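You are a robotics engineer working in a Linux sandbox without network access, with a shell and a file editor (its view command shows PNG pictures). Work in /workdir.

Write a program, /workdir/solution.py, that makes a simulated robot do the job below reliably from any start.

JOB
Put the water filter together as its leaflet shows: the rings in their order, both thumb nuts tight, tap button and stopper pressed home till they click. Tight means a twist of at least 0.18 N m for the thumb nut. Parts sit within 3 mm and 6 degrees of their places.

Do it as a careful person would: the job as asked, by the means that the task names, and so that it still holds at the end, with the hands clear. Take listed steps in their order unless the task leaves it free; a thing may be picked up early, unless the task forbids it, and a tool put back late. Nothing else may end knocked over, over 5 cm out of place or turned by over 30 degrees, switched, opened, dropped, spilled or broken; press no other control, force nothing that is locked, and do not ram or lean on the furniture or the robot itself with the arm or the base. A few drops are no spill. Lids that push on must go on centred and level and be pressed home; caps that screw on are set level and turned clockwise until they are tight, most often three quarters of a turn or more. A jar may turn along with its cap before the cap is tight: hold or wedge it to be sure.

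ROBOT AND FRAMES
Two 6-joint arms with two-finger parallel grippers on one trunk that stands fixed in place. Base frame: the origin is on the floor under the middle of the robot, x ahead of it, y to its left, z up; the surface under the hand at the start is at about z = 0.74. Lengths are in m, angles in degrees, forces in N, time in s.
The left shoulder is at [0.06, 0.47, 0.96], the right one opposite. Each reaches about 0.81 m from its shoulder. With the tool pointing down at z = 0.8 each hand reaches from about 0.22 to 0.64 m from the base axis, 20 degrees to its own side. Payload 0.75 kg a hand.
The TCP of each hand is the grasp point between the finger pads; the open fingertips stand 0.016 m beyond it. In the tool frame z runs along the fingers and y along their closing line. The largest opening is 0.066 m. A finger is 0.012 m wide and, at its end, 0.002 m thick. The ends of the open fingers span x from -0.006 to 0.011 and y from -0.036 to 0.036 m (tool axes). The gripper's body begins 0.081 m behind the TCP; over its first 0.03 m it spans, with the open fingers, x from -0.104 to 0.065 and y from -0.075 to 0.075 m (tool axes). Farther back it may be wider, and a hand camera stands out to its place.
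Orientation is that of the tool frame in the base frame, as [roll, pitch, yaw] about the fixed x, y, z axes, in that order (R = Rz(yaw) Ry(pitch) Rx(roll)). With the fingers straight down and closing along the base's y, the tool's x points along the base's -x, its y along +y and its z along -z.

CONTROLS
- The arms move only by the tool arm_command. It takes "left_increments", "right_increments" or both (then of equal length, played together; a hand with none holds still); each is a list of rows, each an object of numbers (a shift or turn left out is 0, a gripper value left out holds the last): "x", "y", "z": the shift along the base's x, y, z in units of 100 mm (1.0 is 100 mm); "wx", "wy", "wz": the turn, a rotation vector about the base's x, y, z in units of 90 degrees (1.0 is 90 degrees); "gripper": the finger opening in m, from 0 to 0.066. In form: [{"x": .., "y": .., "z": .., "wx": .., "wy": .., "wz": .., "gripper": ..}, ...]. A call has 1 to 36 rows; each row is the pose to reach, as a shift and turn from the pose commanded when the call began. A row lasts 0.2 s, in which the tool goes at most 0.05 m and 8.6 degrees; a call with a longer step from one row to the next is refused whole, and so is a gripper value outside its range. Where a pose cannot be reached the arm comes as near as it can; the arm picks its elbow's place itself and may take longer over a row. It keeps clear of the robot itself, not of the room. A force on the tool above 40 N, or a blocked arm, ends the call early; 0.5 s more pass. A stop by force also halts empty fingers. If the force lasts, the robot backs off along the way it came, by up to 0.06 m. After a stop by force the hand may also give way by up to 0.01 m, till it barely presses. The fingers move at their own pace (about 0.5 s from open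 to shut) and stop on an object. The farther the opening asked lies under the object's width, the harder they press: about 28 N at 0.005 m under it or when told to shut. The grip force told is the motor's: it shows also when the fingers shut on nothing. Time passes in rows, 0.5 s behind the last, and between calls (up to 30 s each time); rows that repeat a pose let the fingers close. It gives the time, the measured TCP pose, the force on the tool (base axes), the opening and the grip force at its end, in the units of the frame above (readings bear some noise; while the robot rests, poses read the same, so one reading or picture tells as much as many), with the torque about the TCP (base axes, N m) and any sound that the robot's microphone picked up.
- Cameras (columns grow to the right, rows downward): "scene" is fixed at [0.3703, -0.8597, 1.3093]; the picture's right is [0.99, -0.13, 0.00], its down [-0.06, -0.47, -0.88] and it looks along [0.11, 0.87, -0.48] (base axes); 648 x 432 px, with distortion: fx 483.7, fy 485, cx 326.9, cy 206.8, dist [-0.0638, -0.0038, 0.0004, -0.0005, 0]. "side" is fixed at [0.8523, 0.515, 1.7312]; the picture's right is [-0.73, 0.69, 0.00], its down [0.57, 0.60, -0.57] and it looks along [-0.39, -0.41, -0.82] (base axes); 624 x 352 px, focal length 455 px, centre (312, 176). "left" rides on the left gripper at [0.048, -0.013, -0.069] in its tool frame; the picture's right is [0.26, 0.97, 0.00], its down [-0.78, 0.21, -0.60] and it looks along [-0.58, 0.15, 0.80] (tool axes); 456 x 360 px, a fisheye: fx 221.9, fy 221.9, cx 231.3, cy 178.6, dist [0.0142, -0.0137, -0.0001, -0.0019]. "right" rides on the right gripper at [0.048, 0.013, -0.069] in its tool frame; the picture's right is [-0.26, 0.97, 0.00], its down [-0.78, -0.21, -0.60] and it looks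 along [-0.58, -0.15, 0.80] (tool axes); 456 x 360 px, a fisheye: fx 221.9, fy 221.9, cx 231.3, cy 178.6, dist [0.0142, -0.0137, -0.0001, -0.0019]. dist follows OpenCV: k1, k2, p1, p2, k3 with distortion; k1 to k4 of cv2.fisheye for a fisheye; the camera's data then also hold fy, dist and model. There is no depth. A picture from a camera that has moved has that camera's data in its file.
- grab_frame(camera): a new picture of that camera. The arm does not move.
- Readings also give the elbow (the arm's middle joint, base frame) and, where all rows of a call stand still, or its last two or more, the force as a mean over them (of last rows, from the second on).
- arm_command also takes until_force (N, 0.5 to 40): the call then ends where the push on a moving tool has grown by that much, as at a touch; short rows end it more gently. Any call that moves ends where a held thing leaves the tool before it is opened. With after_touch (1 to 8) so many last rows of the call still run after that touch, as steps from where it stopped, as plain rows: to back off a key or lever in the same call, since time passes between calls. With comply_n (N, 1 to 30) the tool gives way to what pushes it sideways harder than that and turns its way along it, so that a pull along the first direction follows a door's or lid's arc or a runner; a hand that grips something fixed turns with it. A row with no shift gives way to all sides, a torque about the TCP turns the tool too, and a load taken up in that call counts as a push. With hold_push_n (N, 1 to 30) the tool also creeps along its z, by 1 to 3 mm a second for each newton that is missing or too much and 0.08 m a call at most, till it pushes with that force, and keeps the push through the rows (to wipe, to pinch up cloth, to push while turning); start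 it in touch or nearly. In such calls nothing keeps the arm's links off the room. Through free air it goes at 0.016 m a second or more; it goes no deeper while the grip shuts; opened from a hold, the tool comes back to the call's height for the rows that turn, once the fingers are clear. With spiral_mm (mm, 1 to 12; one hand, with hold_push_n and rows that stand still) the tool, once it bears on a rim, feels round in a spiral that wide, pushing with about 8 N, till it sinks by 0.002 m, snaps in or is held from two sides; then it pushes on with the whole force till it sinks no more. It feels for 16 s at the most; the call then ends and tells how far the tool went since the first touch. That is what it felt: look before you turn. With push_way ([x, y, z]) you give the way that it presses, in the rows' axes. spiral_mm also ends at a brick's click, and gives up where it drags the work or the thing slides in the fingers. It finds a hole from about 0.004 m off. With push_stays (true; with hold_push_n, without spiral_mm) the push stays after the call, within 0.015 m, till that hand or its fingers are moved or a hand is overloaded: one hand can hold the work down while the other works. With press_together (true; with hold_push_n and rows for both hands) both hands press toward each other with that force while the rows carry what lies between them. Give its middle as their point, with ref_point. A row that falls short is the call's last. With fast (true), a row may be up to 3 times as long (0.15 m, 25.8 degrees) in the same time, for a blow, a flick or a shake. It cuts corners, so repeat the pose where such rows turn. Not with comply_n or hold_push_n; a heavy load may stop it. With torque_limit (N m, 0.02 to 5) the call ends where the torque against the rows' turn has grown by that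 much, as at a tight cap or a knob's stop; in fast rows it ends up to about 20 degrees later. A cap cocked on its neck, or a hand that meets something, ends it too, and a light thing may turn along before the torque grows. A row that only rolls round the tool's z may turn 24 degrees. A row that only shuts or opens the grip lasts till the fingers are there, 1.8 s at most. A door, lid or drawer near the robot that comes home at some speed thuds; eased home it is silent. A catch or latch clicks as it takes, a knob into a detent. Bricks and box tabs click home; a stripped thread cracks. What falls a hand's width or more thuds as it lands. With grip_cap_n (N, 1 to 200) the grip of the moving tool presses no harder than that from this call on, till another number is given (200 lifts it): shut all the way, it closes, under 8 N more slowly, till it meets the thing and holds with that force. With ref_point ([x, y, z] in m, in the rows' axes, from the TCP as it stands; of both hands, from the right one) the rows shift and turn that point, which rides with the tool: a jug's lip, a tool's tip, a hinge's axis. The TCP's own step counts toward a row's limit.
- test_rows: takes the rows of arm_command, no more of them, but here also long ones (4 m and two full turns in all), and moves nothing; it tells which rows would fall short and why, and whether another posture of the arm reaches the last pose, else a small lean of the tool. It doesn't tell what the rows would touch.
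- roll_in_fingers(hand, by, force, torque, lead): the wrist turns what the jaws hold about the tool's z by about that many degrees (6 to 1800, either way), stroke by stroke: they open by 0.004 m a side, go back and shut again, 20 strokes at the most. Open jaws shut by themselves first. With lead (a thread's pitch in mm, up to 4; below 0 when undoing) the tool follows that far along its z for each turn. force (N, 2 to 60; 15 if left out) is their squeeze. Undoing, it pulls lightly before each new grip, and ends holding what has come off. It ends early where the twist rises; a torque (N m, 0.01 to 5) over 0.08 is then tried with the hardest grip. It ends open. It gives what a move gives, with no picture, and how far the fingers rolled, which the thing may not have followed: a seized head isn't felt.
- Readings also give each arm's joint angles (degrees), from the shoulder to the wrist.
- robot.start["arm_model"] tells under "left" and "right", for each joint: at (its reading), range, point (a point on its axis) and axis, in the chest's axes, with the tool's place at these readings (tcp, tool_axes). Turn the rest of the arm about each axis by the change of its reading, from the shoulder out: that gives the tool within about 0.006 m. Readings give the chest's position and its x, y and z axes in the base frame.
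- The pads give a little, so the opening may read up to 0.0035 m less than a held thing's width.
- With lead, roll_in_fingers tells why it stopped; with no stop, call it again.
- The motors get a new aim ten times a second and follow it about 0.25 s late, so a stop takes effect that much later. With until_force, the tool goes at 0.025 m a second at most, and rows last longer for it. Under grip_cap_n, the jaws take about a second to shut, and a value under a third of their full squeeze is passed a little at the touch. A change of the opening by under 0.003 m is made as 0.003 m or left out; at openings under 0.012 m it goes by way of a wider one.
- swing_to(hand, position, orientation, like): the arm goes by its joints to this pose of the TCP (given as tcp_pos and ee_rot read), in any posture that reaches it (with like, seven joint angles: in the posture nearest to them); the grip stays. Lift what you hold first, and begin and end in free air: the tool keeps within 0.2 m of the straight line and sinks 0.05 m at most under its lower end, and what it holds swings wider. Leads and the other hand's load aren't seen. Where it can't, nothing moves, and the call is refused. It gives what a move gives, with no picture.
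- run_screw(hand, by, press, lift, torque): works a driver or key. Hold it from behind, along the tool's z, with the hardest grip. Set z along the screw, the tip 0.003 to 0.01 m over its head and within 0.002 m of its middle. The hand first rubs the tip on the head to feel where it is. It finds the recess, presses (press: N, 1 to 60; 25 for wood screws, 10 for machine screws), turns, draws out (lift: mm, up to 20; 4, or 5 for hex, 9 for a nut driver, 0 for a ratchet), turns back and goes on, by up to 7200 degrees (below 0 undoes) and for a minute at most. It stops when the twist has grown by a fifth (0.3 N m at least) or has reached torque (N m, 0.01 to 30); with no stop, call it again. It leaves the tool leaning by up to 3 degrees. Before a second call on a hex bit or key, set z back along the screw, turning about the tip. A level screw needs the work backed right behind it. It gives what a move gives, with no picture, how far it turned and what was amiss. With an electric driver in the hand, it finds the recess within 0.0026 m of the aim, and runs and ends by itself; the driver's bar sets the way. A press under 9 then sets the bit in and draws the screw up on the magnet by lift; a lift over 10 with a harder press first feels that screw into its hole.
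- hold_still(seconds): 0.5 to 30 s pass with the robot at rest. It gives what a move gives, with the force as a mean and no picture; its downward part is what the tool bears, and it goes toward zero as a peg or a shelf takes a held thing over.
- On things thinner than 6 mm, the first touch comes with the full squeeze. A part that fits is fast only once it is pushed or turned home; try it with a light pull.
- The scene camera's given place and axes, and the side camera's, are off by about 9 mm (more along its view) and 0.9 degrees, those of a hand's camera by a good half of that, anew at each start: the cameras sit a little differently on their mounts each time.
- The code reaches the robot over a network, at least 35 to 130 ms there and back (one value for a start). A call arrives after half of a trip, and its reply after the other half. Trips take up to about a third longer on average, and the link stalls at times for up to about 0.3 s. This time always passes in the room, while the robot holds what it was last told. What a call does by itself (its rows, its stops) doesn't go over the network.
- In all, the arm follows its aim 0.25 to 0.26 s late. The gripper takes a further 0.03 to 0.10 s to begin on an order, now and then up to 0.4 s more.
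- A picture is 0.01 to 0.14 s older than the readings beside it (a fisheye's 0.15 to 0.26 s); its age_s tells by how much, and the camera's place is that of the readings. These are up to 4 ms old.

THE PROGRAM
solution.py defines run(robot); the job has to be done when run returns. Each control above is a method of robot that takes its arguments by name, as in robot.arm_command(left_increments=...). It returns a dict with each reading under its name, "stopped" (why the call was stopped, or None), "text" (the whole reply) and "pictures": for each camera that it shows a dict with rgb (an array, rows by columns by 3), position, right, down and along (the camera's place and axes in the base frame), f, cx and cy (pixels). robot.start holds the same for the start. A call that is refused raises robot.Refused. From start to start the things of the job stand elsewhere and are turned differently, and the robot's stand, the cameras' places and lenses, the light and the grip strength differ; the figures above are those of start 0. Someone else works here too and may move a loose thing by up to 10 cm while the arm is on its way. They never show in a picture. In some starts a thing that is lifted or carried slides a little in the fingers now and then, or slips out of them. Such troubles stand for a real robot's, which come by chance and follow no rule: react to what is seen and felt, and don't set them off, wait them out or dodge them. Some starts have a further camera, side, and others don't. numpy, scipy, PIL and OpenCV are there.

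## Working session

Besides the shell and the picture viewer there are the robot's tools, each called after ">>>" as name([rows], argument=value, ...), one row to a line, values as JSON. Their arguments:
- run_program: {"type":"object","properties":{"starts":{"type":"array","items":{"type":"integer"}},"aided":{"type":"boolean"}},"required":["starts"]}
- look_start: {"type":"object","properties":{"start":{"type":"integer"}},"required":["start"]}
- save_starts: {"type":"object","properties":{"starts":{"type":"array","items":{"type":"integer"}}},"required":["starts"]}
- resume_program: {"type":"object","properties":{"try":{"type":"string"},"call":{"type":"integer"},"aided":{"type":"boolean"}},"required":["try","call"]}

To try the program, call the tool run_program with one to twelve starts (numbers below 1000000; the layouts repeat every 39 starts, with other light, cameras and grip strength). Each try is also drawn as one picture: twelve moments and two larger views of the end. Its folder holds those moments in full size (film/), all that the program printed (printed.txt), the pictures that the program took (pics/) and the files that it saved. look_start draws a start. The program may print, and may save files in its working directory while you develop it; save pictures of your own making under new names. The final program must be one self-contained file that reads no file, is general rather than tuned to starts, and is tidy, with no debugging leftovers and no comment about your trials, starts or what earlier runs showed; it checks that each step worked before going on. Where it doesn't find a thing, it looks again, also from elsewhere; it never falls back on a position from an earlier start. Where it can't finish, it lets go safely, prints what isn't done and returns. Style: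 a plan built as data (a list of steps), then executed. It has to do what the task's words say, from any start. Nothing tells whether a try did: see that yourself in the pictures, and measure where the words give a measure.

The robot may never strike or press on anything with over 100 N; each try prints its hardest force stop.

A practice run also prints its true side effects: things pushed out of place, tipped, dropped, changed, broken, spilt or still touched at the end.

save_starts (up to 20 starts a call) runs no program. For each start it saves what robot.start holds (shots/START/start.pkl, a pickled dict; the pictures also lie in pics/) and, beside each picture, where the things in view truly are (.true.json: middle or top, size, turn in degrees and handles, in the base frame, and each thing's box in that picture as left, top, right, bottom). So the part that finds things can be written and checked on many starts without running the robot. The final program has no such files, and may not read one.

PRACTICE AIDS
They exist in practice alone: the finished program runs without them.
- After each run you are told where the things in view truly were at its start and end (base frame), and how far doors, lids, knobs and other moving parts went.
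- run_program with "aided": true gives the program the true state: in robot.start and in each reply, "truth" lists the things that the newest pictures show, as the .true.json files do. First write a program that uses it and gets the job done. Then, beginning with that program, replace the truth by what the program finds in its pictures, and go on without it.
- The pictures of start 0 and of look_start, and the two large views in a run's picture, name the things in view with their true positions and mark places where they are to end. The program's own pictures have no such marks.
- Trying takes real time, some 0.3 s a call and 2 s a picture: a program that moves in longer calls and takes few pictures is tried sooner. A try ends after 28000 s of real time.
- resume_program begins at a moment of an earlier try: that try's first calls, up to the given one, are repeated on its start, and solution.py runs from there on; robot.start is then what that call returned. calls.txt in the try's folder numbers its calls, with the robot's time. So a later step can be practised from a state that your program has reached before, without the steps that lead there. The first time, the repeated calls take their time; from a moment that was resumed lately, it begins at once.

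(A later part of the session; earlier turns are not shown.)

```bash
cd /workdir && cat src/k_looking.py; cat exp/log.py; cat mk.sh; cat dev.py
```

```text
# ---------------------------------------------------------------- looking around

REST = np.radians([5, -28, 112, 0, 95, 5])
TOUR = np.radians([[25, -21, 116, -11, 84, 126], [22, -17, 114, -24, 102, -4], [14, 9, 85, -24, 81, -122],
                   [-6, 36, 47, -29, 92, -122], [-28, 21, 72, -27, 68, -79], [-68, 25, 60, 20, 77, -129],
                   [-56, 13, 74, -2, 97, -47], [-48, -3, 102, 14, 104, 25], [-68, 0, 98, 35, 91, 83],
                   [-36, 37, 43, 37, 100, 92], [-33, -25, 123, 34, 68, 74], [4, 20, 68, 8, 100, 25]])
MIRROR = {"left": np.ones(6), "right": np.array([-1, 1, 1, -1, 1, -1])}


class Looker:
    """Moves the arms through free air, one at a time, and keeps what is known of the room up to date."""

    def __init__(self, robot):
        self.arms = [Arm(robot, name) for name in HANDS]
        self.room = Room(self.arms)
        self.built, self.last_seen = {}, []

    @property
    def base(self):
        return self.built[BASE, 0]

    def loose(self, kind=None):
        return [thing for thing in self.room.around() if thing not in self.built.values() and kind in (None, thing.kind)]

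    def parked(self, arm):
        return abs(arm.angles - REST * MIRROR[arm.name]).max() < rad(5)

    def park(self, arm):
        if not self.parked(arm):
            arm.follow(self.room.route(arm, REST * MIRROR[arm.name], arm.opening))

    def travel(self, arm, posture, opening=None):
        self.park(self.arms[arm is self.arms[0]])
        arm.follow(self.room.route(arm, posture, max(arm.opening, opening or 0)), opening)

    def rise(self, arm, least=0.02, way=UP):
        """Draws the hand straight back, at least so far and till it is in the clear."""
        heights = np.arange(0.005, 0.16, 0.005)
        postures = arm.calibration.angles(shifted(np.tile(arm.tool, (len(heights), 1, 1)), heights[:, None] * way))
        clear = (self.room.clearance(arm, postures, arm.opening, arm.held, leeway=LEEWAY) > 0.012) & (heights >= least)
        count = min(np.append(clear, True).argmax() + 1, np.append(comfort(postures) < -0.7 * LEEWAY, True).argmax())
        if count:
            arm.follow(postures[:count][::-2][::-1])

    def tour(self):
        """Views of the whole table, from both hands."""
        views = []
        for arm in (arm for arm in self.arms if not arm.held):
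            postures = TOUR * MIRROR[arm.name]
            for posture in postures[self.room.clearance(arm, postures, WIDE_OPEN) > 0.015] if self.room.things else postures:
                self.travel(arm, posture, WIDE_OPEN)
                views.append(arm.look())
        return views

    def look_at(self, point, distance, count=2, arms=None):
        """Views of a point from different sides."""
        views = []
        for _ in range(count):
            choices = [(*viewpoint(self.room, arm, point, distance, views), arm) for arm in arms or self.arms if not arm.held]
            _, posture, arm = min(choices, key=lambda choice: choice[0])
            if posture is not None:
                self.travel(arm, posture, WIDE_OPEN)
                views.append(arm.look())
        return views

    def survey(self):
        """Calibrates the arms and finds the things."""
        views, calibrations = self.tour(), [arm.calibration for arm in self.arms]
        for arm in calibrations:
            own = [view for view in views if view.calibration is arm]
            mount = mount_from_fingers([view.picture for view in own], arm.read_mount, own[-1].opening)
            arm.expected[12:] = arm.errors[12:] = difference(arm.read_mount, mount)
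        doubtful = take_stock(self.room, views)
        self.built[BASE, 0] = self.room.things[0]
        for arm in self.arms:
            views += self.look_at(carry(self.base.pose, [0.03, 0, 0.15]), 0.1, 4, [arm])
        adjust(views, self.room.things, (4, 3, 2, 2), cameras=True, calibrations=calibrations)
        if agreement(views, self.base, self.room.things) < 0.3:
            raise Trouble("the filter's base was not found")
        self.settle_doubts(doubtful)
        self.search(KINDS, views)

    def forget(self, thing):
        if thing in self.room.things:
            self.room.things.remove(thing)
            self.last_seen.append(thing.place)

    def inspect(self, thing):
        """Looks at a part from near by. Gives it as it truly lies, or None if it is not there."""
        views = self.look_at(thing.place + thing.kind.top * UP, 0.035 + thing.kind.radius)
        self.room.things = [other for other in self.room.things if other is not thing]
        if thing.kind.colour:
            kinds = [kind for kind in KINDS if kind.colour == thing.kind.colour and self.room.lacks(kind)]
            score, found = recognise(self.room, views, kinds, thing.place, guess=thing)
        else:
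            found = replace(thing, spread=LOOSE)
            score = refit(views, found, self.room.things) + 0.15
        if score < 0.5:
            self.last_seen.append(thing.place)
            return None
        self.room.things.append(found)
        return found

    def settle_doubts(self, guesses):
        for guess in guesses:
            if self.room.lacks(guess.kind) and self.room.gap_at(guess.place) > 0.004 and not self.inspect(guess):
                self.last_seen.pop()

    def search(self, kinds, views=()):
        """Looks for lacking things of these kinds: round where they were last, where the view was poor, and all over."""
        views, places, self.last_seen = list(views), self.last_seen, []
        for look in ("near", "hidden", "all", "hidden"):
            if not any(self.room.lacks(kind) for kind in kinds):
                break
            if look == "near":
                new = [view for place in places for view in self.look_at(np.r_[place[:2], PART_HEIGHT], 0.17, 3)]
            elif look == "all":
                views, new = [], self.tour()
            else:
                new = [view for place in (hidden_places(self.room, views)[:4] if views else ())
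                       for view in self.look_at(np.r_[place, PART_HEIGHT], 0.14)]
            if new:
                views += new
                self.take_in(views)

    def take_in(self, views):
        """Drops the things that the views show to be gone, and adds those that are new."""
        for thing in self.loose():
            near = [view for view in best_views(views, thing.place, self.room.around(thing), 3)
                    if norm(view.camera()[:3, 3] - thing.place) < 0.33]
            if len(near) > 1 and agreement(near, thing, self.room.things) < 0.15:
                self.forget(thing)
        find_large(self.room, views)
        self.settle_doubts(find_small(self.room, views))

    def assembly(self, spread):
        """The base and what is built on it, as one thing."""
        places = carry(inverse(self.base.pose), [part.place for part in self.built.values()])
        tubes = [part.kind.tubes + [0, 0, z, z, x, y] for part, (x, y, z) in zip(self.built.values(), places)]
        return Thing(Kind("filter", None, 1e3 * np.vstack(tubes)), self.base.pose, spread)

    def apart_from_base(self):
        return [thing for thing in self.room.things if thing not in self.built.values()]

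    def base_stands(self, view):
        """Whether a view shows the base where it is thought to be."""
        seen = self.assembly(STANDING * [0.1, 0.1, 1, 1, 1, 0.2])
        return (refit([view], seen, self.apart_from_base(), (5, 3, 2, 2)) > 0.3
                and norm(carry(seen.pose - self.base.pose, RODS.tubes[:, [4, 5, 3]]), axis=1).max() < 0.002)

    def shift_base(self, new):
        change = new @ inverse(self.base.pose)
        for thing in self.built.values():
            thing.pose = change @ thing.pose

    def measure_base(self, views, guesses):
        """Moves the base to where the views show it, starting from guessed poses. Tells whether they do show it."""
        assembly = self.assembly(STANDING)
        trials = [replace(assembly, pose=guess) for guess in guesses]
        scores = [refit(views, trial, self.apart_from_base()) for trial in trials]
        if max(scores) > 0.33:
            self.shift_base(trials[np.argmax(scores)].pose)
        return max(scores) > 0.33

    def find_base_again(self):
        """Makes sure where the base stands, in case it has been moved."""
        def look_closely():
            views = self.look_at(carry(self.base.pose, [0.03, 0, 0.19]), 0.12, 5)
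            return self.measure_base(views, [self.base.pose @ spun(angle) for angle in (0, 0.1, -0.1)])

        if self.built and not look_closely():
            views = self.tour()
            found = find_base(views, Overhead(views)).pose
            if not (self.measure_base(views, [found, pose(found[:3, 3], self.base.pose[:3, :3])]) and look_closely()):
                raise Trouble("the filter's base is not where it was")




# ======== development trace
import pickle, time, functools, traceback, sys
np.set_printoptions(suppress=True,linewidth=200)
def say(*a): open('out.txt','a').write('  '*DEPTH[0]+' '.join(str(np.round(x,2)) if isinstance(x,(np.ndarray,float)) else str(x) for x in a)+'\n')
DEPTH=[0]; SNAPS=[]; G={}
class Logged:
    def __init__(s,r): s.r=r; s.start=r.start; s.Refused=r.Refused; s.log=[('start',{},dict(r.start))]; s.time=0; s.truth=[]; G['robot']=s
    def __getattr__(s,n):
        def f(**k):
            r=getattr(s.r,n)(**k); d=dict(r); d.pop('text',None)
            if d.get('pictures'): d['pictures']={c:{**p,'rgb':cv2.imencode('.png',np.asarray(p['rgb'],np.uint8))[1]} for c,p in d['pictures'].items()}
            s.log.append((n,k,d)); s.time=r.get('time',s.time)
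            if n=='grab_frame': s.truth=r.get('truth') or []
            if r.get('heard') or r.get('stopped'): say('!!',len(s.log)-1,r.get('heard'),r.get('stopped'))
            return r
        return f
    def done(s): pickle.dump(s.log,open('log.pkl','wb')); pickle.dump(SNAPS,open('snaps.pkl','wb'))
def brief(x):
    if isinstance(x,Thing): return f"{x.kind.name}{(x.place*1e3).round(1).tolist()}t{tilt_of(x.pose):.0f}"
    if isinstance(x,Arm): return x.name
    if isinstance(x,Move): return f"{x.arm.name} lean{180-tilt_of(x.tool):.0f} c{x.cost:.1f} ->{'FINAL' if x.stop.final else (x.stop.pose[:3,3].round(2).tolist(),round(tilt_of(x.stop.pose)))}"
    if isinstance(x,Step): return f"{x} {x.place[1]}"
    if isinstance(x,(float,np.floating)): return f"{x:.4g}"
    if isinstance(x,tuple): return ' '.join(map(brief,x))
    if isinstance(x,Kind): return x.name
    return ''
def snap(name,args):
    w=G.get('w')
    if w: SNAPS.append(dict(name=name,call=len(G['robot'].log),args=[brief(a) for a in args],errors=[a.calibration.errors.copy() for a in w.arms],board=w.room.board,backdrop=None,
        things=[(t.kind.name,t.pose.copy(),[a.calibration for a in w.arms].index(t.holder) if t.holder else None,t in w.built.values()) for t in w.room.things],
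        thing=[(a.kind.name,a.pose.copy()) for a in args if isinstance(a,Thing)]))
def traced(f,name,head=True,after=None):
    @functools.wraps(f)
    def g(*a,**k):
        snap(name,a); t=time.process_time()
        if head: say(f"{name} [{len(G['robot'].log)} {G['robot'].time:.0f}s]",' '.join(filter(None,map(brief,a))))
        DEPTH[0]+=head
        try: r=f(*a,**k)
        except Exception as e:
            if not getattr(e,'told',0): say('XX',name,type(e).__name__,e); e.told=1
            raise
        finally: DEPTH[0]-=head
        if not head or after: say(f"={name}",brief(r),after(r,*a) if after else '',f'cpu{time.process_time()-t:.0f}' if time.process_time()-t>3 else '')
        return r
    return g
def true_near(name,p):
    c=[o for o in G['robot'].truth if o['name']==name and 'centre' in o]
    o=min(c,key=lambda o:norm(np.array(o['centre'])-p),default=None)
    return f"true{((np.array(o['centre'])-p)*1e3).round(1).tolist()}t{o['tilt']}" if o else ''
for n in ('survey','search','draw_base','fetch','prepare','fit','press','tighten','recover','pick','set_down','find_base_again','line_up'): setattr(Assembler,n,traced(getattr(Assembler,n),n))
Assembler.inspect=traced(Assembler.inspect,'inspect',False,lambda r,w,t:('from '+brief(t)+' '+true_near(t.kind.name,(r or t).place)))
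Assembler.check=traced(Assembler.check,'check',False,lambda r,w,s,p,v:f"{len(v)} miss{((p.place-w.goal(s,[]).pose[:3,3])*1e3).round(1)} a{G['a']:.2f} "+true_near(p.kind.name,p.place))
Assembler.see_in_hand=traced(Assembler.see_in_hand,'see_in_hand',False,lambda r,w,a,v:f"{(a.held.place*1e3).round(1)} ax{np.degrees(np.arcsin(a.held.axis[:2])).round(1)} a{agreement([v],a.held):.2f} op{a.opening*1e3:.1f}")
Assembler.base_stands=traced(Assembler.base_stands,'base_stands',False,lambda r,w,v:f"{r} a{G['a']:.2f}")
Assembler.measure_base=traced(Assembler.measure_base,'measure_base',False,lambda r,w,v,g:f"{r} {(w.base.place[:2]*1e3).round(1)} {deg(math.atan2(w.base.pose[1,0],w.base.pose[0,0])):.1f} a{G['a']:.2f}")
Arm.close_in=traced(Arm.close_in,'close_in',False,lambda r,a,g,p,*w:f"aside{((carry(a.tool,p)-carry(g,p))[:2]*1e3).round(1)}")
Arm.lower=traced(Arm.lower,'lower',False)
plan_move=traced(plan_move,'plan_move',False); plan_fetch=traced(plan_fetch,'plan_fetch',False); find_blocker=traced(find_blocker,'find_blocker',False)
plan_stroke=traced(plan_stroke,'plan_stroke',False,lambda r,*a:f"{len(r[1])*4}deg lean{180-tilt_of(r[1][0]):.0f}")
_rec=recognise
def recognise(*a,**k):
    r=_rec(*a,**k)
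    if k.get('guess'): say('rec',brief(r))
    return r
_agr=agreement
def agreement(*a,**k): G['a']=_agr(*a,**k); return G['a']
_run=run; _init=Assembler.__init__
def _i(s,r): _init(s,r); G['w']=s
Assembler.__init__=_i
def run(robot):
    robot=Logged(robot)
    try: _run(robot)
    except Exception: say(traceback.format_exc()); print('CRASH')
    finally: say('turned',list(G['w'].turned.values()),'cpu',time.process_time()); robot.done()
#!/bin/bash
cd /workdir; cat src/*.py exp/log.py "$@" > solution.py; python -m py_compile solution.py
import sys,glob
for _f in sorted(glob.glob('/workdir/src/*.py')): exec(compile(open(_f).read(),_f,'exec'))
from lib_dev import *
np.set_printoptions(precision=2,suppress=True,linewidth=200)
def eul(e): return Rotation.from_euler('xyz',e,degrees=True).as_matrix()
def dots(a,uvs,k=2,col=(0,255,0),r=12):
    for u in uvs: cv2.circle(a,tuple(np.rint(((u+.5)*k-.5)*16).astype(int)),r,col,-1,cv2.LINE_AA,4)
    return a
from scipy.optimize import least_squares
KIND={k.name:k for k in KINDS}; KIND['filter base']=BASE
def true_thing(o):
    k=KIND[o['name']]; c=np.array(o['centre'])
    if k is BASE:
        y=rad(o['yaw']); return Thing(k,pose([c[0]-0.0195*math.sin(y),c[1]+0.0195*math.cos(y),BOARD],turn([0,0,y-math.pi/2])),np.array([1e-3,1e-3,1e-5,1e-5,1e-5,0.01]))
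    if o['tilt']==0:
        z=min((TABLE,BOARD),key=lambda z:abs(z-o['foot_top_z'][0])); c[2]=z-k.bottom if abs(z-o['foot_top_z'][0])<0.002 else c[2]
        return Thing(k,pose(c),np.array([3e-4,3e-4,1e-4,1e-4,1e-4,1e-4]))
def log_views(run,cals=None):
    log=pickle.load(open(run+'/log.pkl','rb')); st=log[0][2]; out=[]; last=st
    cals=cals or {h:Calibration([0.06,0.47 if h=='left' else -0.47,0.96],inverse(pose(st[h+'_tcp_pos'],eul(st[h+'_ee_rot'])))@Picture(st['pictures'][h]).read_pose) for h in HANDS}
    for i,(name,k,r) in enumerate(log):
        if 'left_tcp_pos' in r: last=r
        if name=='grab_frame' and k['camera'] in HANDS:
            h=k['camera']; v=View(Picture(r['pictures'][h]),cals[h],cals[h].read_angles(pose(last[h+'_tcp_pos'],eul(last[h+'_ee_rot']))),last[h+'_opening']); v.i=i; v.h=h; v.truth=r.get('truth'); out.append(v)
    return out,cals,log
def overlay(v,things,k=2,others=(),gam=1):
    a=up((255*(v.picture.rgb/255.)**gam).astype(np.uint8),k)
    for t in things:
        e=expected_edges(v,t,list(things)+list(others))
        if e: dots(a,e.pixels[e.outline],k,r=10+2*k); dots(a,e.pixels[~e.outline],k,(255,0,255),r=10+2*k)
    return a
import time
def survey_views(run):
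    V,cals,log=log_views(run)
    for h,c in cals.items():
        vs=[v for v in V if v.h==h]; M=mount_from_fingers([v.picture for v in vs],c.read_mount,vs[0].opening)
        c.expected[12:]=c.errors[12:]=difference(c.read_mount,M)
    return V,cals,log
def ortho(V,z,f,cell=0.002):
    xs=np.arange(0.78,0.16,-cell); ys=np.arange(0.68,-0.68,-cell); G=np.stack([*np.meshgrid(xs,ys,indexing='ij'),np.full((len(xs),len(ys)),z)],-1); S=0;W=1e-6
    for v in V:
        C=v.camera(); P=carry(inverse(C),G.reshape(-1,3)); d=norm(P,axis=1); ok=d<0.6; ok[ok]=v.sees(P[ok],[],C); w=(ok*((C[2,3]-z)/d**2)**2).reshape(G.shape[:2])[...,None]
        S=S+w*v.picture.sample(v.picture.project(P).reshape(*G.shape[:2],2),f(v.picture)).reshape(*G.shape[:2],-1); W=W+w
    return S/W
def cached(s,run='030'):
    V,cals,log=survey_views(glob.glob(f'runs/{run}_start{s}')[0]); calibrate_roughly(V); return V,cals,log
def heat(m,top): a=(m[::-1,::-1]/top*255).clip(0,255).astype(np.uint8); return np.dstack([a]*3)
def err(t,T):
    c=[np.array(o['centre']) for o in T if o['name']==t.kind.name]
    return min(((t.place-x)*1e3 for x in c),key=norm) if c else np.zeros(3)
def judge(room,V,T):
    tr=lambda t,G=np.eye(4): min([o for o in T if o['name']==t.kind.name],key=lambda o:norm(carry(G,t.place)-o['centre']),default=None)
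    P=[(t.place,tr(t)['centre']) for t in room.things if tr(t) and tr(t)['tilt']==0 and norm(err(t,T))<20 and t.kind is not TANK]; A,B=np.array(P)[:,0],np.array(P)[:,1]
    R=Rotation.align_vectors(B-B.mean(0),A-A.mean(0))[0].as_matrix(); G=pose(B.mean(0)-R@A.mean(0),R); out=[]; worst=0
    for t in room.things:
        o=tr(t,G); a=agreement(best_views(V,t.place,[x for x in room.things if x is not t],6),t,room.things)
        if t.kind is BASE:
            b=[true_thing(o) for o in T if o['name']=='filter base'][0]; d=difference(b.pose,G@t.pose)*np.r_[[1e3]*3,[57.3]*3]; out.insert(0,f'base {d[[0,1,2,5]].round(1)}'+' BAD'*int(abs(d[5])>1.5))
        elif o is None: out.append(f'btn{t.place.round(2)} {tilt_of(t.pose):.0f} a{a:.2f}')
        else:
            e=norm(carry(G,t.place)-o['centre'])*1e3; ti=tilt_of(t.pose); dt=min(abs(ti-o['tilt']),abs(180-ti-o['tilt']) if t.kind.two_faced else 999); worst=max(worst,e)
            if e>2.5 or dt>5 or a<0.55: out.append(f"{t.kind.name[:6]} e{e:.1f} tilt {ti:.0f}/{o['tilt']} a{a:.2f}")
    out+=[f'LACKS {k.name}' for k in KINDS if room.lacks(k)]
    return f'G{np.degrees(turn_vector(R)).round(1)}{((B-A).mean(0)*1e3).round(1)} worst {worst:.1f} | '+' | '.join(out)

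View.tool=lambda v:v.camera()@inverse(v.calibration.mount())
class Run:
    def __init__(s,run):
        s.log=pickle.load(open(run+'/log.pkl','rb')); s.snaps=pickle.load(open(run+'/snaps.pkl','rb')); st=s.log[0][2]
        s.cals={h:Calibration([0.06,0.47 if h=='left' else -0.47,0.96],inverse(pose(st[h+'_tcp_pos'],eul(st[h+'_ee_rot'])))@Picture(st['pictures'][h]).read_pose) for h in HANDS}
        s.set(len(s.log))
    def snap(s,call): return [x for x in s.snaps if x['call']<=call][-1]
    def set(s,call):
        x=s.snap(call)
        for h,e in zip(HANDS,x['errors']): s.cals[h].errors=e.copy(); s.cals[h].expected[12:]=e[12:]
        s.things=[Thing(KIND[k],p.copy(),holder=None if h is None else s.cals[HANDS[h]]) for k,p,h,b in x['things']]; s.built=[t for t,y in zip(s.things,x['things']) if y[3]]; s.board=x['board']; return s.things
    def view(s,i):
        n,k,r=s.log[i]; h=k['camera']; last=[x[2] for x in s.log[:i] if 'left_tcp_pos' in x[2]][-1]; p=dict(r['pictures'][h]); p['rgb']=cv2.imdecode(p['rgb'],1)
        v=View(Picture(p),s.cals[h],s.cals[h].read_angles(pose(last[h+'_tcp_pos'],eul(last[h+'_ee_rot']))),last[h+'_opening']); v.i=i; v.h=h; v.truth=r.get('truth'); return v
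    def grabs(s,a=0,b=10**9): return [i for i,x in enumerate(s.log) if x[0]=='grab_frame' and a<=i<b]
```

```bash
cd /workdir && cat src/l_handling.py
```

```text
# ---------------------------------------------------------------- handling the parts

FINGERTIP = np.array([0.0075, 0.0, 0.016])
TAP_HANDLE = Kind("tap", None, [(0, 11, -12, 11)], grip=(22, 2, 0))
FEELING_OFFSETS = [np.zeros(3)] * 3 + [0.0018 * slanted(90, rad(heading)) for heading in (0, 180, 120, 300, 240, 60)]


def set_on(tool, held, goal):
    """The tool's pose, turned as little as can be, in which a held part lies as the goal does."""
    part = tool @ held.pose
    return pose(goal[:3, 3], turn_onto(part[:3, 2], goal[:3, 2]) @ part[:3, :3]) @ inverse(held.pose)


class Assembler(Looker):
    """Carries out the steps of the plan."""

    def __init__(self, robot):
        super().__init__(robot)
        self.clicked, self.turned = set(), {}

    # ---- picking up and putting down

    def confirm(self, arm, thing):
        """Looks whether a part still lies where it did. Tells by how much it is seen beside that."""
        seen = replace(thing, spread=NEARLY)
        if refit([arm.look()], seen, self.room.around(thing)) < 0.3 or norm(seen.place - thing.place) > 0.005:
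            raise Trouble(f"the {thing.kind.name} is no longer where it was")
        return seen.place - thing.place

    def pick(self, thing, move):
        arm, kind, back = move.arm, thing.kind, way_back(move.tool)
        self.travel(arm, arm.calibration.angles(shifted(move.tool, HEADROOM * back)), gap_for(kind))
        if arm.close_in(shifted(move.tool, self.confirm(arm, thing) * [1, 1, 0.5]), PINCH, -back) > 0.005:
            raise Trouble(f"something is in the way to the {kind.name}")
        arm.set_grip(0)
        if abs(arm.opening - kind.width + 0.001) > 0.3 * kind.width + 0.001:
            raise Trouble(f"the fingers missed the {kind.name}")
        held = inverse(move.tool) @ thing.pose
        thing.pose = held @ spun(math.atan2(-held[1, 0], held[1, 1]))
        thing.holder, thing.spread, arm.held = arm.calibration, GRIPPED, thing
        self.rise(arm, HEADROOM, back)
        self.see_in_hand(arm, arm.look())

    def see_in_hand(self, arm, view):
        """Finds how the held part lies in the fingers."""
        thing, down = arm.held, -arm.tool[2, :3]
        if thing.kind is SEAT:
            thing.stretch = 1.0, np.clip((arm.opening + 0.001) / SEAT.width, 0.9, 1.0), 1.0
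        turns = [*np.outer([0, -0.25, 0.25, -0.5, 0.5], [0, 1, 0]), *np.outer([-0.07, 0.07], thing.pose[:3, 0])]
        trials = [replace(thing, pose=shifted(turned_about(thing.pose, PINCH, vector), slide * down))
                  for slide in (0, 0.005) for vector in turns]
        scores = [refit([view], trial, (), (12, 8, 5, 3, 3)) - 0.1 * angle_between(trial.axis, thing.axis) for trial in trials]
        thing.pose = trials[np.argmax(scores)].pose
        if refit([view], thing, (), (3, 2)) < 0.3 or arm.opening < 0.5 * thing.kind.width:
            raise Trouble(f"the {thing.kind.name} does not lie well in the fingers")

    def hover(self, arm, stop):
        """Carries the held part over a stop. Gives the tool's pose at that stop."""
        tools = stop.pose @ SPINS @ inverse(arm.held.pose)
        costs = rate_tools(self.room, arm, tools, arm.held.kind, stop, spare=-0.002)
        if not np.isfinite(costs).any():
            raise Trouble(f"the {arm.held.kind.name} cannot be put down as it lies in the fingers")
        self.travel(arm, arm.calibration.angles(shifted(tools[costs.argmin()], stop.headroom * UP)))
        return tools[costs.argmin()]

    def release(self, arm):
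        thing = arm.held
        thing.pose, thing.holder, thing.stretch, arm.held = arm.tool @ thing.pose, None, Thing.stretch, None
        return thing

    def let_go(self, arm, narrow=False):
        thing = self.release(arm)
        arm.relax()
        arm.set_grip(max(gap_for(thing.kind, narrow), arm.opening + 0.008))
        self.rise(arm, HEADROOM, UP if narrow else way_back(arm.tool))
        return thing

    def set_down(self, arm, stop):
        tool = self.hover(arm, stop)
        arm.go_straight(shifted(tool, 0.01 * UP), 0.008)
        arm.lower(tool[2, 3] - 0.008)
        return self.let_go(arm)

    # ---- making room

    def fetch(self, thing, keep_free=()):
        """Takes a part to a free place, first moving what keeps the hand from it."""
        for limit in (5.0, 5.5, np.inf):
            others = [*self.room.around(thing), *keep_free]
            places = free_places(self.room, thing.kind, others)
            move = plan_fetch(self.room, thing, places, others)
            if move and move.cost < limit:
                break
            blocker = find_blocker(self.room, thing)
            if places and limit < np.inf and not keep_free and blocker in self.loose():
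                self.fetch(self.inspected(blocker), [Thing(BASE, shifted(thing.pose, -0.02 * UP))])
            elif places and limit < np.inf and not keep_free and self.room_to_draw():
                self.draw_base()
        else:
            raise Trouble(f"the {thing.kind.name} is out of reach")
        self.pick(thing, move)
        return self.set_down(move.arm, move.stop)

    def inspected(self, thing):
        found = self.inspect(thing)
        if found is None:
            raise Trouble(f"the {thing.kind.name} is no longer where it was")
        return found

    def drawn_base(self):
        """The base as it would stand after a pull on its tap, towards the robot."""
        return Thing(BASE, shifted(self.base.pose, 0.05 * unit(self.base.pose[:3, 0] - [0.6, 0, 0])))

    def room_to_draw(self):
        return len(self.built) == 1 and self.room.beyond_board(self.drawn_base().place)[:2].max() < -0.07

    def draw_base(self):
        """Draws the base nearer by its tap, after clearing the way."""
        ghost, tap = self.drawn_base(), pose([*TAP.tubes[0, 4:], 0.051])
        for thing in self.loose():
            gaps = norm(np.array([ghost.place, (ghost.pose @ tap)[:3, 3]])[:, :2] - thing.place[:2], axis=1) - thing.kind.radius
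            if gaps[0] < BASE.radius + 0.012 or gaps[1] < 0.06 * (thing.kind.top > 0.02):
                self.fetch(self.inspected(thing), [ghost])
        grasps, grasp_costs = square_grasps(TAP_HANDLE)
        rated = [rate_grasps(self.room, grasps, TAP_HANDLE, Stop(base.pose @ tap, [base, *self.loose()], final=True)) for base in (self.base, ghost)]
        costs = rated[0][1] + rated[1][1] + grasp_costs
        if not np.isfinite(costs).any():
            raise Trouble("the tap is out of reach")
        best = np.unravel_index(costs.argmin(), costs.shape)
        arm, tool, shift = self.arms[best[0]], rated[0][0][best], ghost.place - self.base.place
        self.travel(arm, arm.calibration.angles(shifted(tool, HEADROOM * UP)), gap_for(TAP_HANDLE, True))
        if not self.base_stands(arm.look()) or arm.close_in(tool, PINCH) > 0.005:
            raise Trouble("the base is not where it was")
        arm.set_grip(0)
        arm.go_straight(shifted(tool, shift), 0.004, push=5 * unit(shift), free=False)
        arm.relax()
        handle = carry(arm.tool, PINCH)
        heading = spun(math.atan2(*(handle - self.base.place)[1::-1]))
        self.shift_base(shifted(heading, np.r_[handle[:2] - carry(heading, tap[:3, 3])[:2], BOARD]))
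        arm.set_grip(gap_for(TAP_HANDLE))
        self.rise(arm, HEADROOM)
        self.find_base_again()

    def prepare(self):
        """Brings the base within reach, and fetches the parts that the hand could not get at when their turn comes."""
        ghosts = self.finished_filter()
        while self.room_to_draw() and not all(
                within_reach(self.room, step.kind, self.goal(step, [self.base, *list(ghosts.values())[:index]], ghosts[step]))
                for index, step in enumerate(ghosts)):
            self.draw_base()
            ghosts = self.finished_filter()
        for kind in KINDS[1:]:
            for thing in self.loose(kind):
                earlier = [ghost for ghost in self.finished_filter().values() if KINDS.index(ghost.kind) < KINDS.index(kind)]
                if thing in self.room.things and not within_reach(self.room, kind, Stop(thing.pose, self.room.around(thing) + earlier)):
                    self.fetch(self.inspected(thing))

    def finished_filter(self):
        """For each step that fits a part, that part as it will stand."""
        ghosts, supports = {}, {BASE: self.base}
        for step in PLAN:
            if step.action == "fit":
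                ghosts[step] = supports[step.kind] = Thing(step.kind, supports[step.support].pose @ pose(1e-3 * np.array(step.place)))
        return ghosts

    # ---- the steps

    def goal(self, step, things, ghost=None):
        place = ghost.place if ghost else carry(self.built[step.support, 0].pose, 1e-3 * np.array(step.place))
        return Stop(pose(place), things, 1e-3 * step.drop, True)

    def bring(self, step):
        """Gets a part for the step into a hand, in a grasp that serves at its place, unless it lies there already."""
        self.search([step.kind])
        if not self.loose(step.kind):
            raise Trouble(f"no {step.kind.name} was found")
        place = self.goal(step, []).pose[:3, 3]
        part = max(self.loose(step.kind), key=lambda thing: (norm(thing.place[:2] - place[:2]) < 0.03,
                                                             thing.place[1] * (place - self.base.place)[1]))
        for _ in range(5):
            part = self.inspected(part)
            if part.kind is not step.kind:
                break
            if norm(part.place - place) < 0.0025:
                return part
            move = plan_move(self.room, part, self.goal(step, self.room.around(part)))
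            if move is None:
                part = self.fetch(part)
                continue
            self.pick(part, move)
            if move.stop.final:
                return part
            self.set_down(move.arm, move.stop)
        raise Trouble(f"the {step.kind.name} could not be gripped as its place asks")

    def line_up(self, arm, step, offset):
        """Brings the held part just over where it will first touch. Gives the tool's height with the part home."""
        part, goal = arm.held, shifted(self.goal(step, []).pose, offset)
        tool = self.hover(arm, self.goal(step, self.room.around()))
        for count in range(7):
            better, foot = set_on(tool, part, goal), carry(part.pose, part.kind.bottom * UP)
            if norm(difference(tool, better)[3:]) > rad(6):
                tool = self.hover(arm, self.goal(step, self.room.around()))
                better = set_on(tool, part, goal)
            arm.close_in(shifted(better, (1e-3 * step.slide + 0.003) * UP), foot)
            self.see_in_hand(arm, arm.look())
            seen = arm.tool @ part.pose
            aside = norm((carry(seen, part.kind.bottom * UP) - goal[:3, 3])[:2])
            if aside < (5e-4 + 0.006 * part.kind.radius) * (1 + 0.15 * count) and tilt_of(seen) < 2.5 + 0.3 * count:
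                return arm.tool[2, 3] - (seen - goal)[2, 3]
        raise Trouble(f"the {step.kind.name} could not be lined up")

    def slide_on(self, arm, step):
        """Lowers the held part into its place and lets go. Where it catches, it is lifted and tried again, then a little aside."""
        snaps, measured = arm.snaps, False
        for count, offset in enumerate(FEELING_OFFSETS):
            self.hover(arm, self.goal(step, self.room.around()))
            view = arm.look()
            self.see_in_hand(arm, view)
            if not measured and (count == 2 or not self.base_stands(view)):
                self.find_base_again()
                measured = True
            if arm.lower(self.line_up(arm, step, offset)) < min(0.012, 4.3e-4 * step.slide):
                if arm.snaps > snaps:
                    self.clicked.add(step.kind)
                return self.let_go(arm, narrow=True)
            arm.relax()
            self.rise(arm)
        raise Trouble(f"the {step.kind.name} does not go on")

    def fit(self, step):
        part, views = self.bring(step), []
        for arm in self.arms:
            if arm.held:
                self.slide_on(arm, step)
                views.append(arm.look())
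        self.check(step, part, views)
        self.built[step.slot] = part

    def check(self, step, part, views):
        """Makes sure that a part sits in its place, and notes how exactly."""
        for again in (part.kind.radius > 0.05 or not views, True):
            part.pose, part.spread = self.goal(step, []).pose, NEARLY
            if again:
                views = views + self.look_at(part.place + part.kind.top * UP, 0.04 + part.kind.radius)
            score = refit(views, part, self.room.things, (6, 4, 3, 2, 2))
            miss = part.place - self.goal(step, []).pose[:3, 3]
            if score > 0.35 and norm(miss) < 0.0028 and tilt_of(part.pose) < 5:
                part.pose = pose(part.place * [1, 1, 0] + (part.place - miss) * UP)
                return
        raise Trouble(f"the {part.kind.name} does not sit in its place")

    def press(self, step):
        """Presses a part home with the shut fingertips, harder and harder till it clicks."""
        part = self.built[step.slot]
        if step.kind in self.clicked:
            return
        turns = [grasp_pose(step.kind, lean)[:3, :3] for lean in range(6, 66, 6)]
        touches = np.array([pose((part.kind.top + 0.008) * UP - R @ FINGERTIP, R) for R in turns])
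        tools, costs = rate_grasps(self.room, touches, step.kind, Stop(part.pose, self.room.around(part), final=True))
        best = np.unravel_index((costs + 0.1 * np.arange(len(turns))).argmin(), costs.shape)
        if not np.isfinite(costs[best]):
            raise Trouble(f"the {step.kind.name} is out of reach")
        arm = self.arms[best[0]]
        self.travel(arm, arm.calibration.angles(shifted(tools[best], 0.035 * UP)), WIDE_OPEN)
        tool = shifted(tools[best], self.confirm(arm, part))
        arm.set_grip(0)
        arm.close_in(tool, FINGERTIP)
        snaps = arm.snaps
        arm.lower(arm.tool[2, 3] - 0.016)
        touching = arm.angles[None]
        for force in np.arange(4, step.force + 1, 4):
            if arm.snaps == snaps:
                arm.follow(touching, push=-force * UP, free=False)
        arm.relax()
        self.rise(arm, HEADROOM)
        if arm.snaps == snaps:
            raise Trouble(f"the {step.kind.name} did not click")
        self.clicked.add(step.kind)
        part.pose = shifted(part.pose, UP * (self.goal(step, []).pose[2, 3] - part.place[2]))

    def tighten(self, step):
        """Turns a nut clockwise, stroke by stroke, till the twist stops a stroke and then another at its very start."""
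        nut, gap = self.built[step.slot], gap_for(NUT, True)
        nut.pose = shifted(self.goal(step, []).pose, 0.004 * UP)
        arm, tools = plan_stroke(self.room, nut)
        self.travel(arm, arm.calibration.angles(shifted(tools[0], 0.035 * UP)), gap)
        if not self.base_stands(arm.look()) or arm.close_in(tools[0], PINCH) > 0.005:
            raise Trouble("the base is not where it was")
        postures, stalls = arm.calibration.angles(tools), 0
        while stalls < 2:
            turned = self.turned.get(step.slot, 0)
            arm.set_grip(0)
            if abs(arm.opening - NUT.width) > 0.007 or turned > 11 * 360:
                self.turned[step.slot] = min(turned, 5 * 360)
                raise Trouble("the thumb nut does not turn tight")
            try:
                late = turned > 4 * 360
                arm.follow(postures[1:] if late else postures[2::2], push=-12 * late * UP, free=False, torque_limit=0.25)
                reached, stalls = len(postures) - 1, 0
            except Stopped:
                reached = int(norm(postures - arm.angles, axis=1).argmin())
                stalls = stalls + 1 if reached < 10 else 1
            self.turned[step.slot] = turned + 4 * reached
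            arm.relax()
            arm.set_grip(gap)
            arm.follow(postures[:reached + 1:2][::-1])
        self.rise(arm, HEADROOM)
        self.check(step, nut, [arm.look()])

    def recover(self):
        """Gets the hands clear after trouble, and puts down what they still hold."""
        for arm in self.arms:
            if arm.held or not self.parked(arm):
                arm.relax()
                if arm.held and arm.opening < 0.5 * arm.held.kind.width:
                    self.forget(self.release(arm))
                if not arm.held:
                    arm.set_grip(arm.opening + 0.012)
                self.rise(arm, 0.02)
            if arm.held:
                self.put_aside(arm)

    def put_aside(self, arm):
        kind, others = arm.held.kind, self.room.around()
        for axis in (UP, (arm.tool @ arm.held.pose)[:3, 2], *(slanted(90, heading) for heading in HEADINGS), -UP):
            for place in free_places(self.room, kind, others):
                stop = Stop(lying(kind, place, axis, BOARD), others)
                if np.isfinite(rate_tools(self.room, arm, stop.pose @ SPINS @ inverse(arm.held.pose), kind, stop)).any():
                    return self.set_down(arm, stop)
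        raise Trouble(f"there is no place to put the {kind.name} down")


# ---------------------------------------------------------------- the job

ATTEMPTS = 7


def insist(robot, worker, action, *arguments):
    """Does something, and after trouble recovers and tries again. Gives the last trouble, or None once it has worked."""
    trouble = None
    for _ in range(ATTEMPTS):
        try:
            if trouble:
                worker.recover()
                worker.find_base_again()
            action(*arguments)
            return None
        except (Trouble, robot.Refused) as error:
            trouble = error
    return trouble


def run(robot):
    worker = Assembler(robot)
    to_do = list(PLAN)
    trouble = insist(robot, worker, worker.survey)
    if not trouble:
        insist(robot, worker, worker.prepare)
    while to_do and not trouble:
        trouble = insist(robot, worker, getattr(worker, to_do[0].action), to_do[0])
        if not trouble:
            to_do.pop(0)
    try:
        worker.recover()
        for arm in worker.arms:
            worker.park(arm)
    except (Trouble, robot.Refused) as error:
        print(f"The hands are not clear: {error}.")
    if to_do:
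        print(f"Stopped, because {trouble}. Not done: {', '.join(map(str, to_do))}.")
    else:
        print("The filter is put together.")
```

```bash
cd /workdir && ./mk.sh && cat par.sh t3.py
```

```text
#!/bin/bash
# usage: par.sh script.py args...   (splits args over two processes)
export OMP_NUM_THREADS=1 OPENBLAS_NUM_THREADS=1; S=$1; shift; A=(); B=(); i=0
for x in "$@"; do if [ $((i%2)) = 0 ]; then A+=($x); else B+=($x); fi; i=$((i+1)); done
python $S "${A[@]}" > /tmp/o1 2>&1 & python $S "${B[@]}" > /tmp/o2 2>&1; wait; cat /tmp/o1 /tmp/o2
from dev import *
import dev, types
for s in sys.argv[1:]:
    V,cals,log=survey_views(glob.glob(f'runs/03[0-3]_start{s}')[0]); t0=time.time(); T=truth(int(s)%39); room=Room([types.SimpleNamespace(calibration=c) for c in cals.values()])
    def dbg(col,p,sc,t):
        o=min(T,key=lambda o:norm(np.array(o['centre'][:2])-p)); d=norm(np.array(o['centre'][:2])-p)
        open(f'/tmp/seeds{s}','a').write(f"{s} {col} {p} true {o['name'][:8] if d<0.025 else '-'} {o['tilt'] if d<0.025 else ''} : {t.kind.name[:4]} {sc:.2f} t{tilt_of(t.pose):.0f}\n")
    dev.DEBUG=dbg; open(f'/tmp/seeds{s}','w')
    D=take_stock(room,V)
    print(s,judge(room,V,T),'board',difference(room.things[0].pose@spun(math.pi),room.board)[[0,1,5]]*[1e3,1e3,57.3],[(t.kind.name,t.place) for t in D],f'{time.time()-t0:.0f}s',flush=True)
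```

>>> run_program(starts=[0,20], aided=true)

```text
start 0: the program ran to its end; ended at 1751 s after 925 calls; force stops 0; side effects: none; picture: runs/037_start0/film.png
truly, at the start (base frame, m): filter base middle [0.417, 0.096, 0.861], turned -93.0 degrees; rubber seat middle [0.262, 0.379, 0.756], turned 15.0 degrees; mineral ring middle [0.235, 0.287, 0.759], turned 17.0 degrees; upper tank middle [0.547, 0.428, 0.804], turned -121.0 degrees; carbon ring middle [0.443, 0.241, 0.761], turned -71.0 degrees; ceramic candle middle [0.234, 0.073, 0.783], turned 157.0 degrees; rubber seat middle [0.271, -0.223, 0.756], turned -120.0 degrees; mineral ring middle [0.453, -0.323, 0.761], turned -106.0 degrees; carbon ring middle [0.224, -0.136, 0.761], turned 73.0 degrees; sand ring middle [0.356, 0.396, 0.761], turned 104.0 degrees; sand ring middle [0.366, -0.04, 0.761], turned -144.0 degrees; ceramic candle middle [0.301, -0.109, 0.783], turned -176.0 degrees; tank lid middle [0.443, -0.186, 0.769], turned -93.0 degrees; thumb nut middle [0.403, 0.515, 0.76], turned -81.0 degrees; thumb nut middle [0.284, -0.334, 0.76], turned -125.0 degrees; filler stopper middle [0.435, -0.058, 0.764], turned -111.0 degrees
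truly, at the end (base frame, m): filter base middle [0.417, 0.096, 0.861], turned -93.0 degrees; rubber seat middle [0.438, 0.134, 0.889], turned -20.0 degrees; mineral ring middle [0.439, 0.134, 0.903], turned -105.0 degrees; upper tank middle [0.547, 0.428, 0.804], turned -121.0 degrees; carbon ring middle [0.438, 0.134, 0.921], turned -156.0 degrees; ceramic candle middle [0.439, 0.134, 0.925], turned 157.0 degrees; rubber seat middle [0.435, 0.056, 0.889], turned 170.0 degrees; mineral ring middle [0.434, 0.056, 0.903], turned -9.0 degrees; carbon ring middle [0.435, 0.057, 0.921], turned -57.0 degrees; sand ring middle [0.438, 0.134, 0.939], turned 80.0 degrees; ceramic candle middle [0.434, 0.056, 0.925], turned -152.0 degrees; tank lid middle [0.443, -0.186, 0.769], turned -93.0 degrees; thumb nut middle [0.438, 0.134, 0.971], turned -142.0 degrees; thumb nut middle [0.434, 0.056, 0.971], turned 106.0 degrees; filler stopper middle [0.435, -0.058, 0.764], turned -111.0 degrees; tap button middle [0.32, 0.1, 0.823], turned -167.0 degrees
  r = _umath_linalg.det(a, signature=signature)
CRASH

start 20: the program ran to its end; ended at 1815 s after 1014 calls; force stops 0; side effects: none; picture: runs/037_start20/film.png
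truly, at the start (base frame, m): filter base middle [0.523, -0.039, 0.861], turned -89.0 degrees; rubber seat middle [0.352, -0.035, 0.756], turned -178.0 degrees; mineral ring middle [0.306, 0.118, 0.761], turned -40.0 degrees; upper tank middle [0.609, 0.244, 0.804], turned 157.0 degrees; carbon ring middle [0.406, 0.272, 0.761], turned 62.0 degrees; ceramic candle middle [0.448, 0.145, 0.783], turned 176.0 degrees; rubber seat middle [0.321, -0.41, 0.756], turned 83.0 degrees; mineral ring middle [0.37, -0.312, 0.761], turned 17.0 degrees; carbon ring middle [0.314, -0.111, 0.761], turned 15.0 degrees; sand ring middle [0.338, 0.21, 0.761], turned -114.0 degrees; sand ring middle [0.322, -0.18, 0.761], turned -131.0 degrees; ceramic candle middle [0.498, -0.487, 0.783], turned -172.0 degrees; tank lid middle [0.534, -0.33, 0.769], turned -89.0 degrees; thumb nut middle [0.376, 0.384, 0.76], turned 60.0 degrees; thumb nut middle [0.374, -0.472, 0.76], turned 177.0 degrees; filler stopper middle [0.482, -0.176, 0.764], turned -137.0 degrees
truly, at the end (base frame, m): filter base middle [0.525, -0.06, 0.861], turned -107.0 degrees; rubber seat middle [0.555, -0.029, 0.889], turned 141.0 degrees; mineral ring middle [0.555, -0.029, 0.903], turned -56.0 degrees; upper tank middle [0.609, 0.244, 0.804], turned 157.0 degrees; ceramic candle middle [0.556, -0.028, 0.925], turned -80.0 degrees; rubber seat middle [0.533, -0.103, 0.889], turned 7.0 degrees; mineral ring middle [0.533, -0.103, 0.903], turned 96.0 degrees; carbon ring middle [0.533, -0.103, 0.921], turned 50.0 degrees; sand ring middle [0.555, -0.029, 0.939], turned -44.0 degrees; sand ring middle [0.532, -0.103, 0.939], turned -76.0 degrees; ceramic candle middle [0.533, -0.104, 0.925], turned -76.0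 degrees; tank lid middle [0.534, -0.33, 0.769], turned -89.0 degrees; thumb nut middle [0.555, -0.028, 0.971], turned 101.0 degrees; thumb nut middle [0.533, -0.103, 0.968], turned -34.0 degrees; filler stopper middle [0.482, -0.176, 0.764], turned -137.0 degrees; tap button middle [0.433, -0.032, 0.823], turned -75.0 degrees
  r = _umath_linalg.det(a, signature=signature)
CRASH
```

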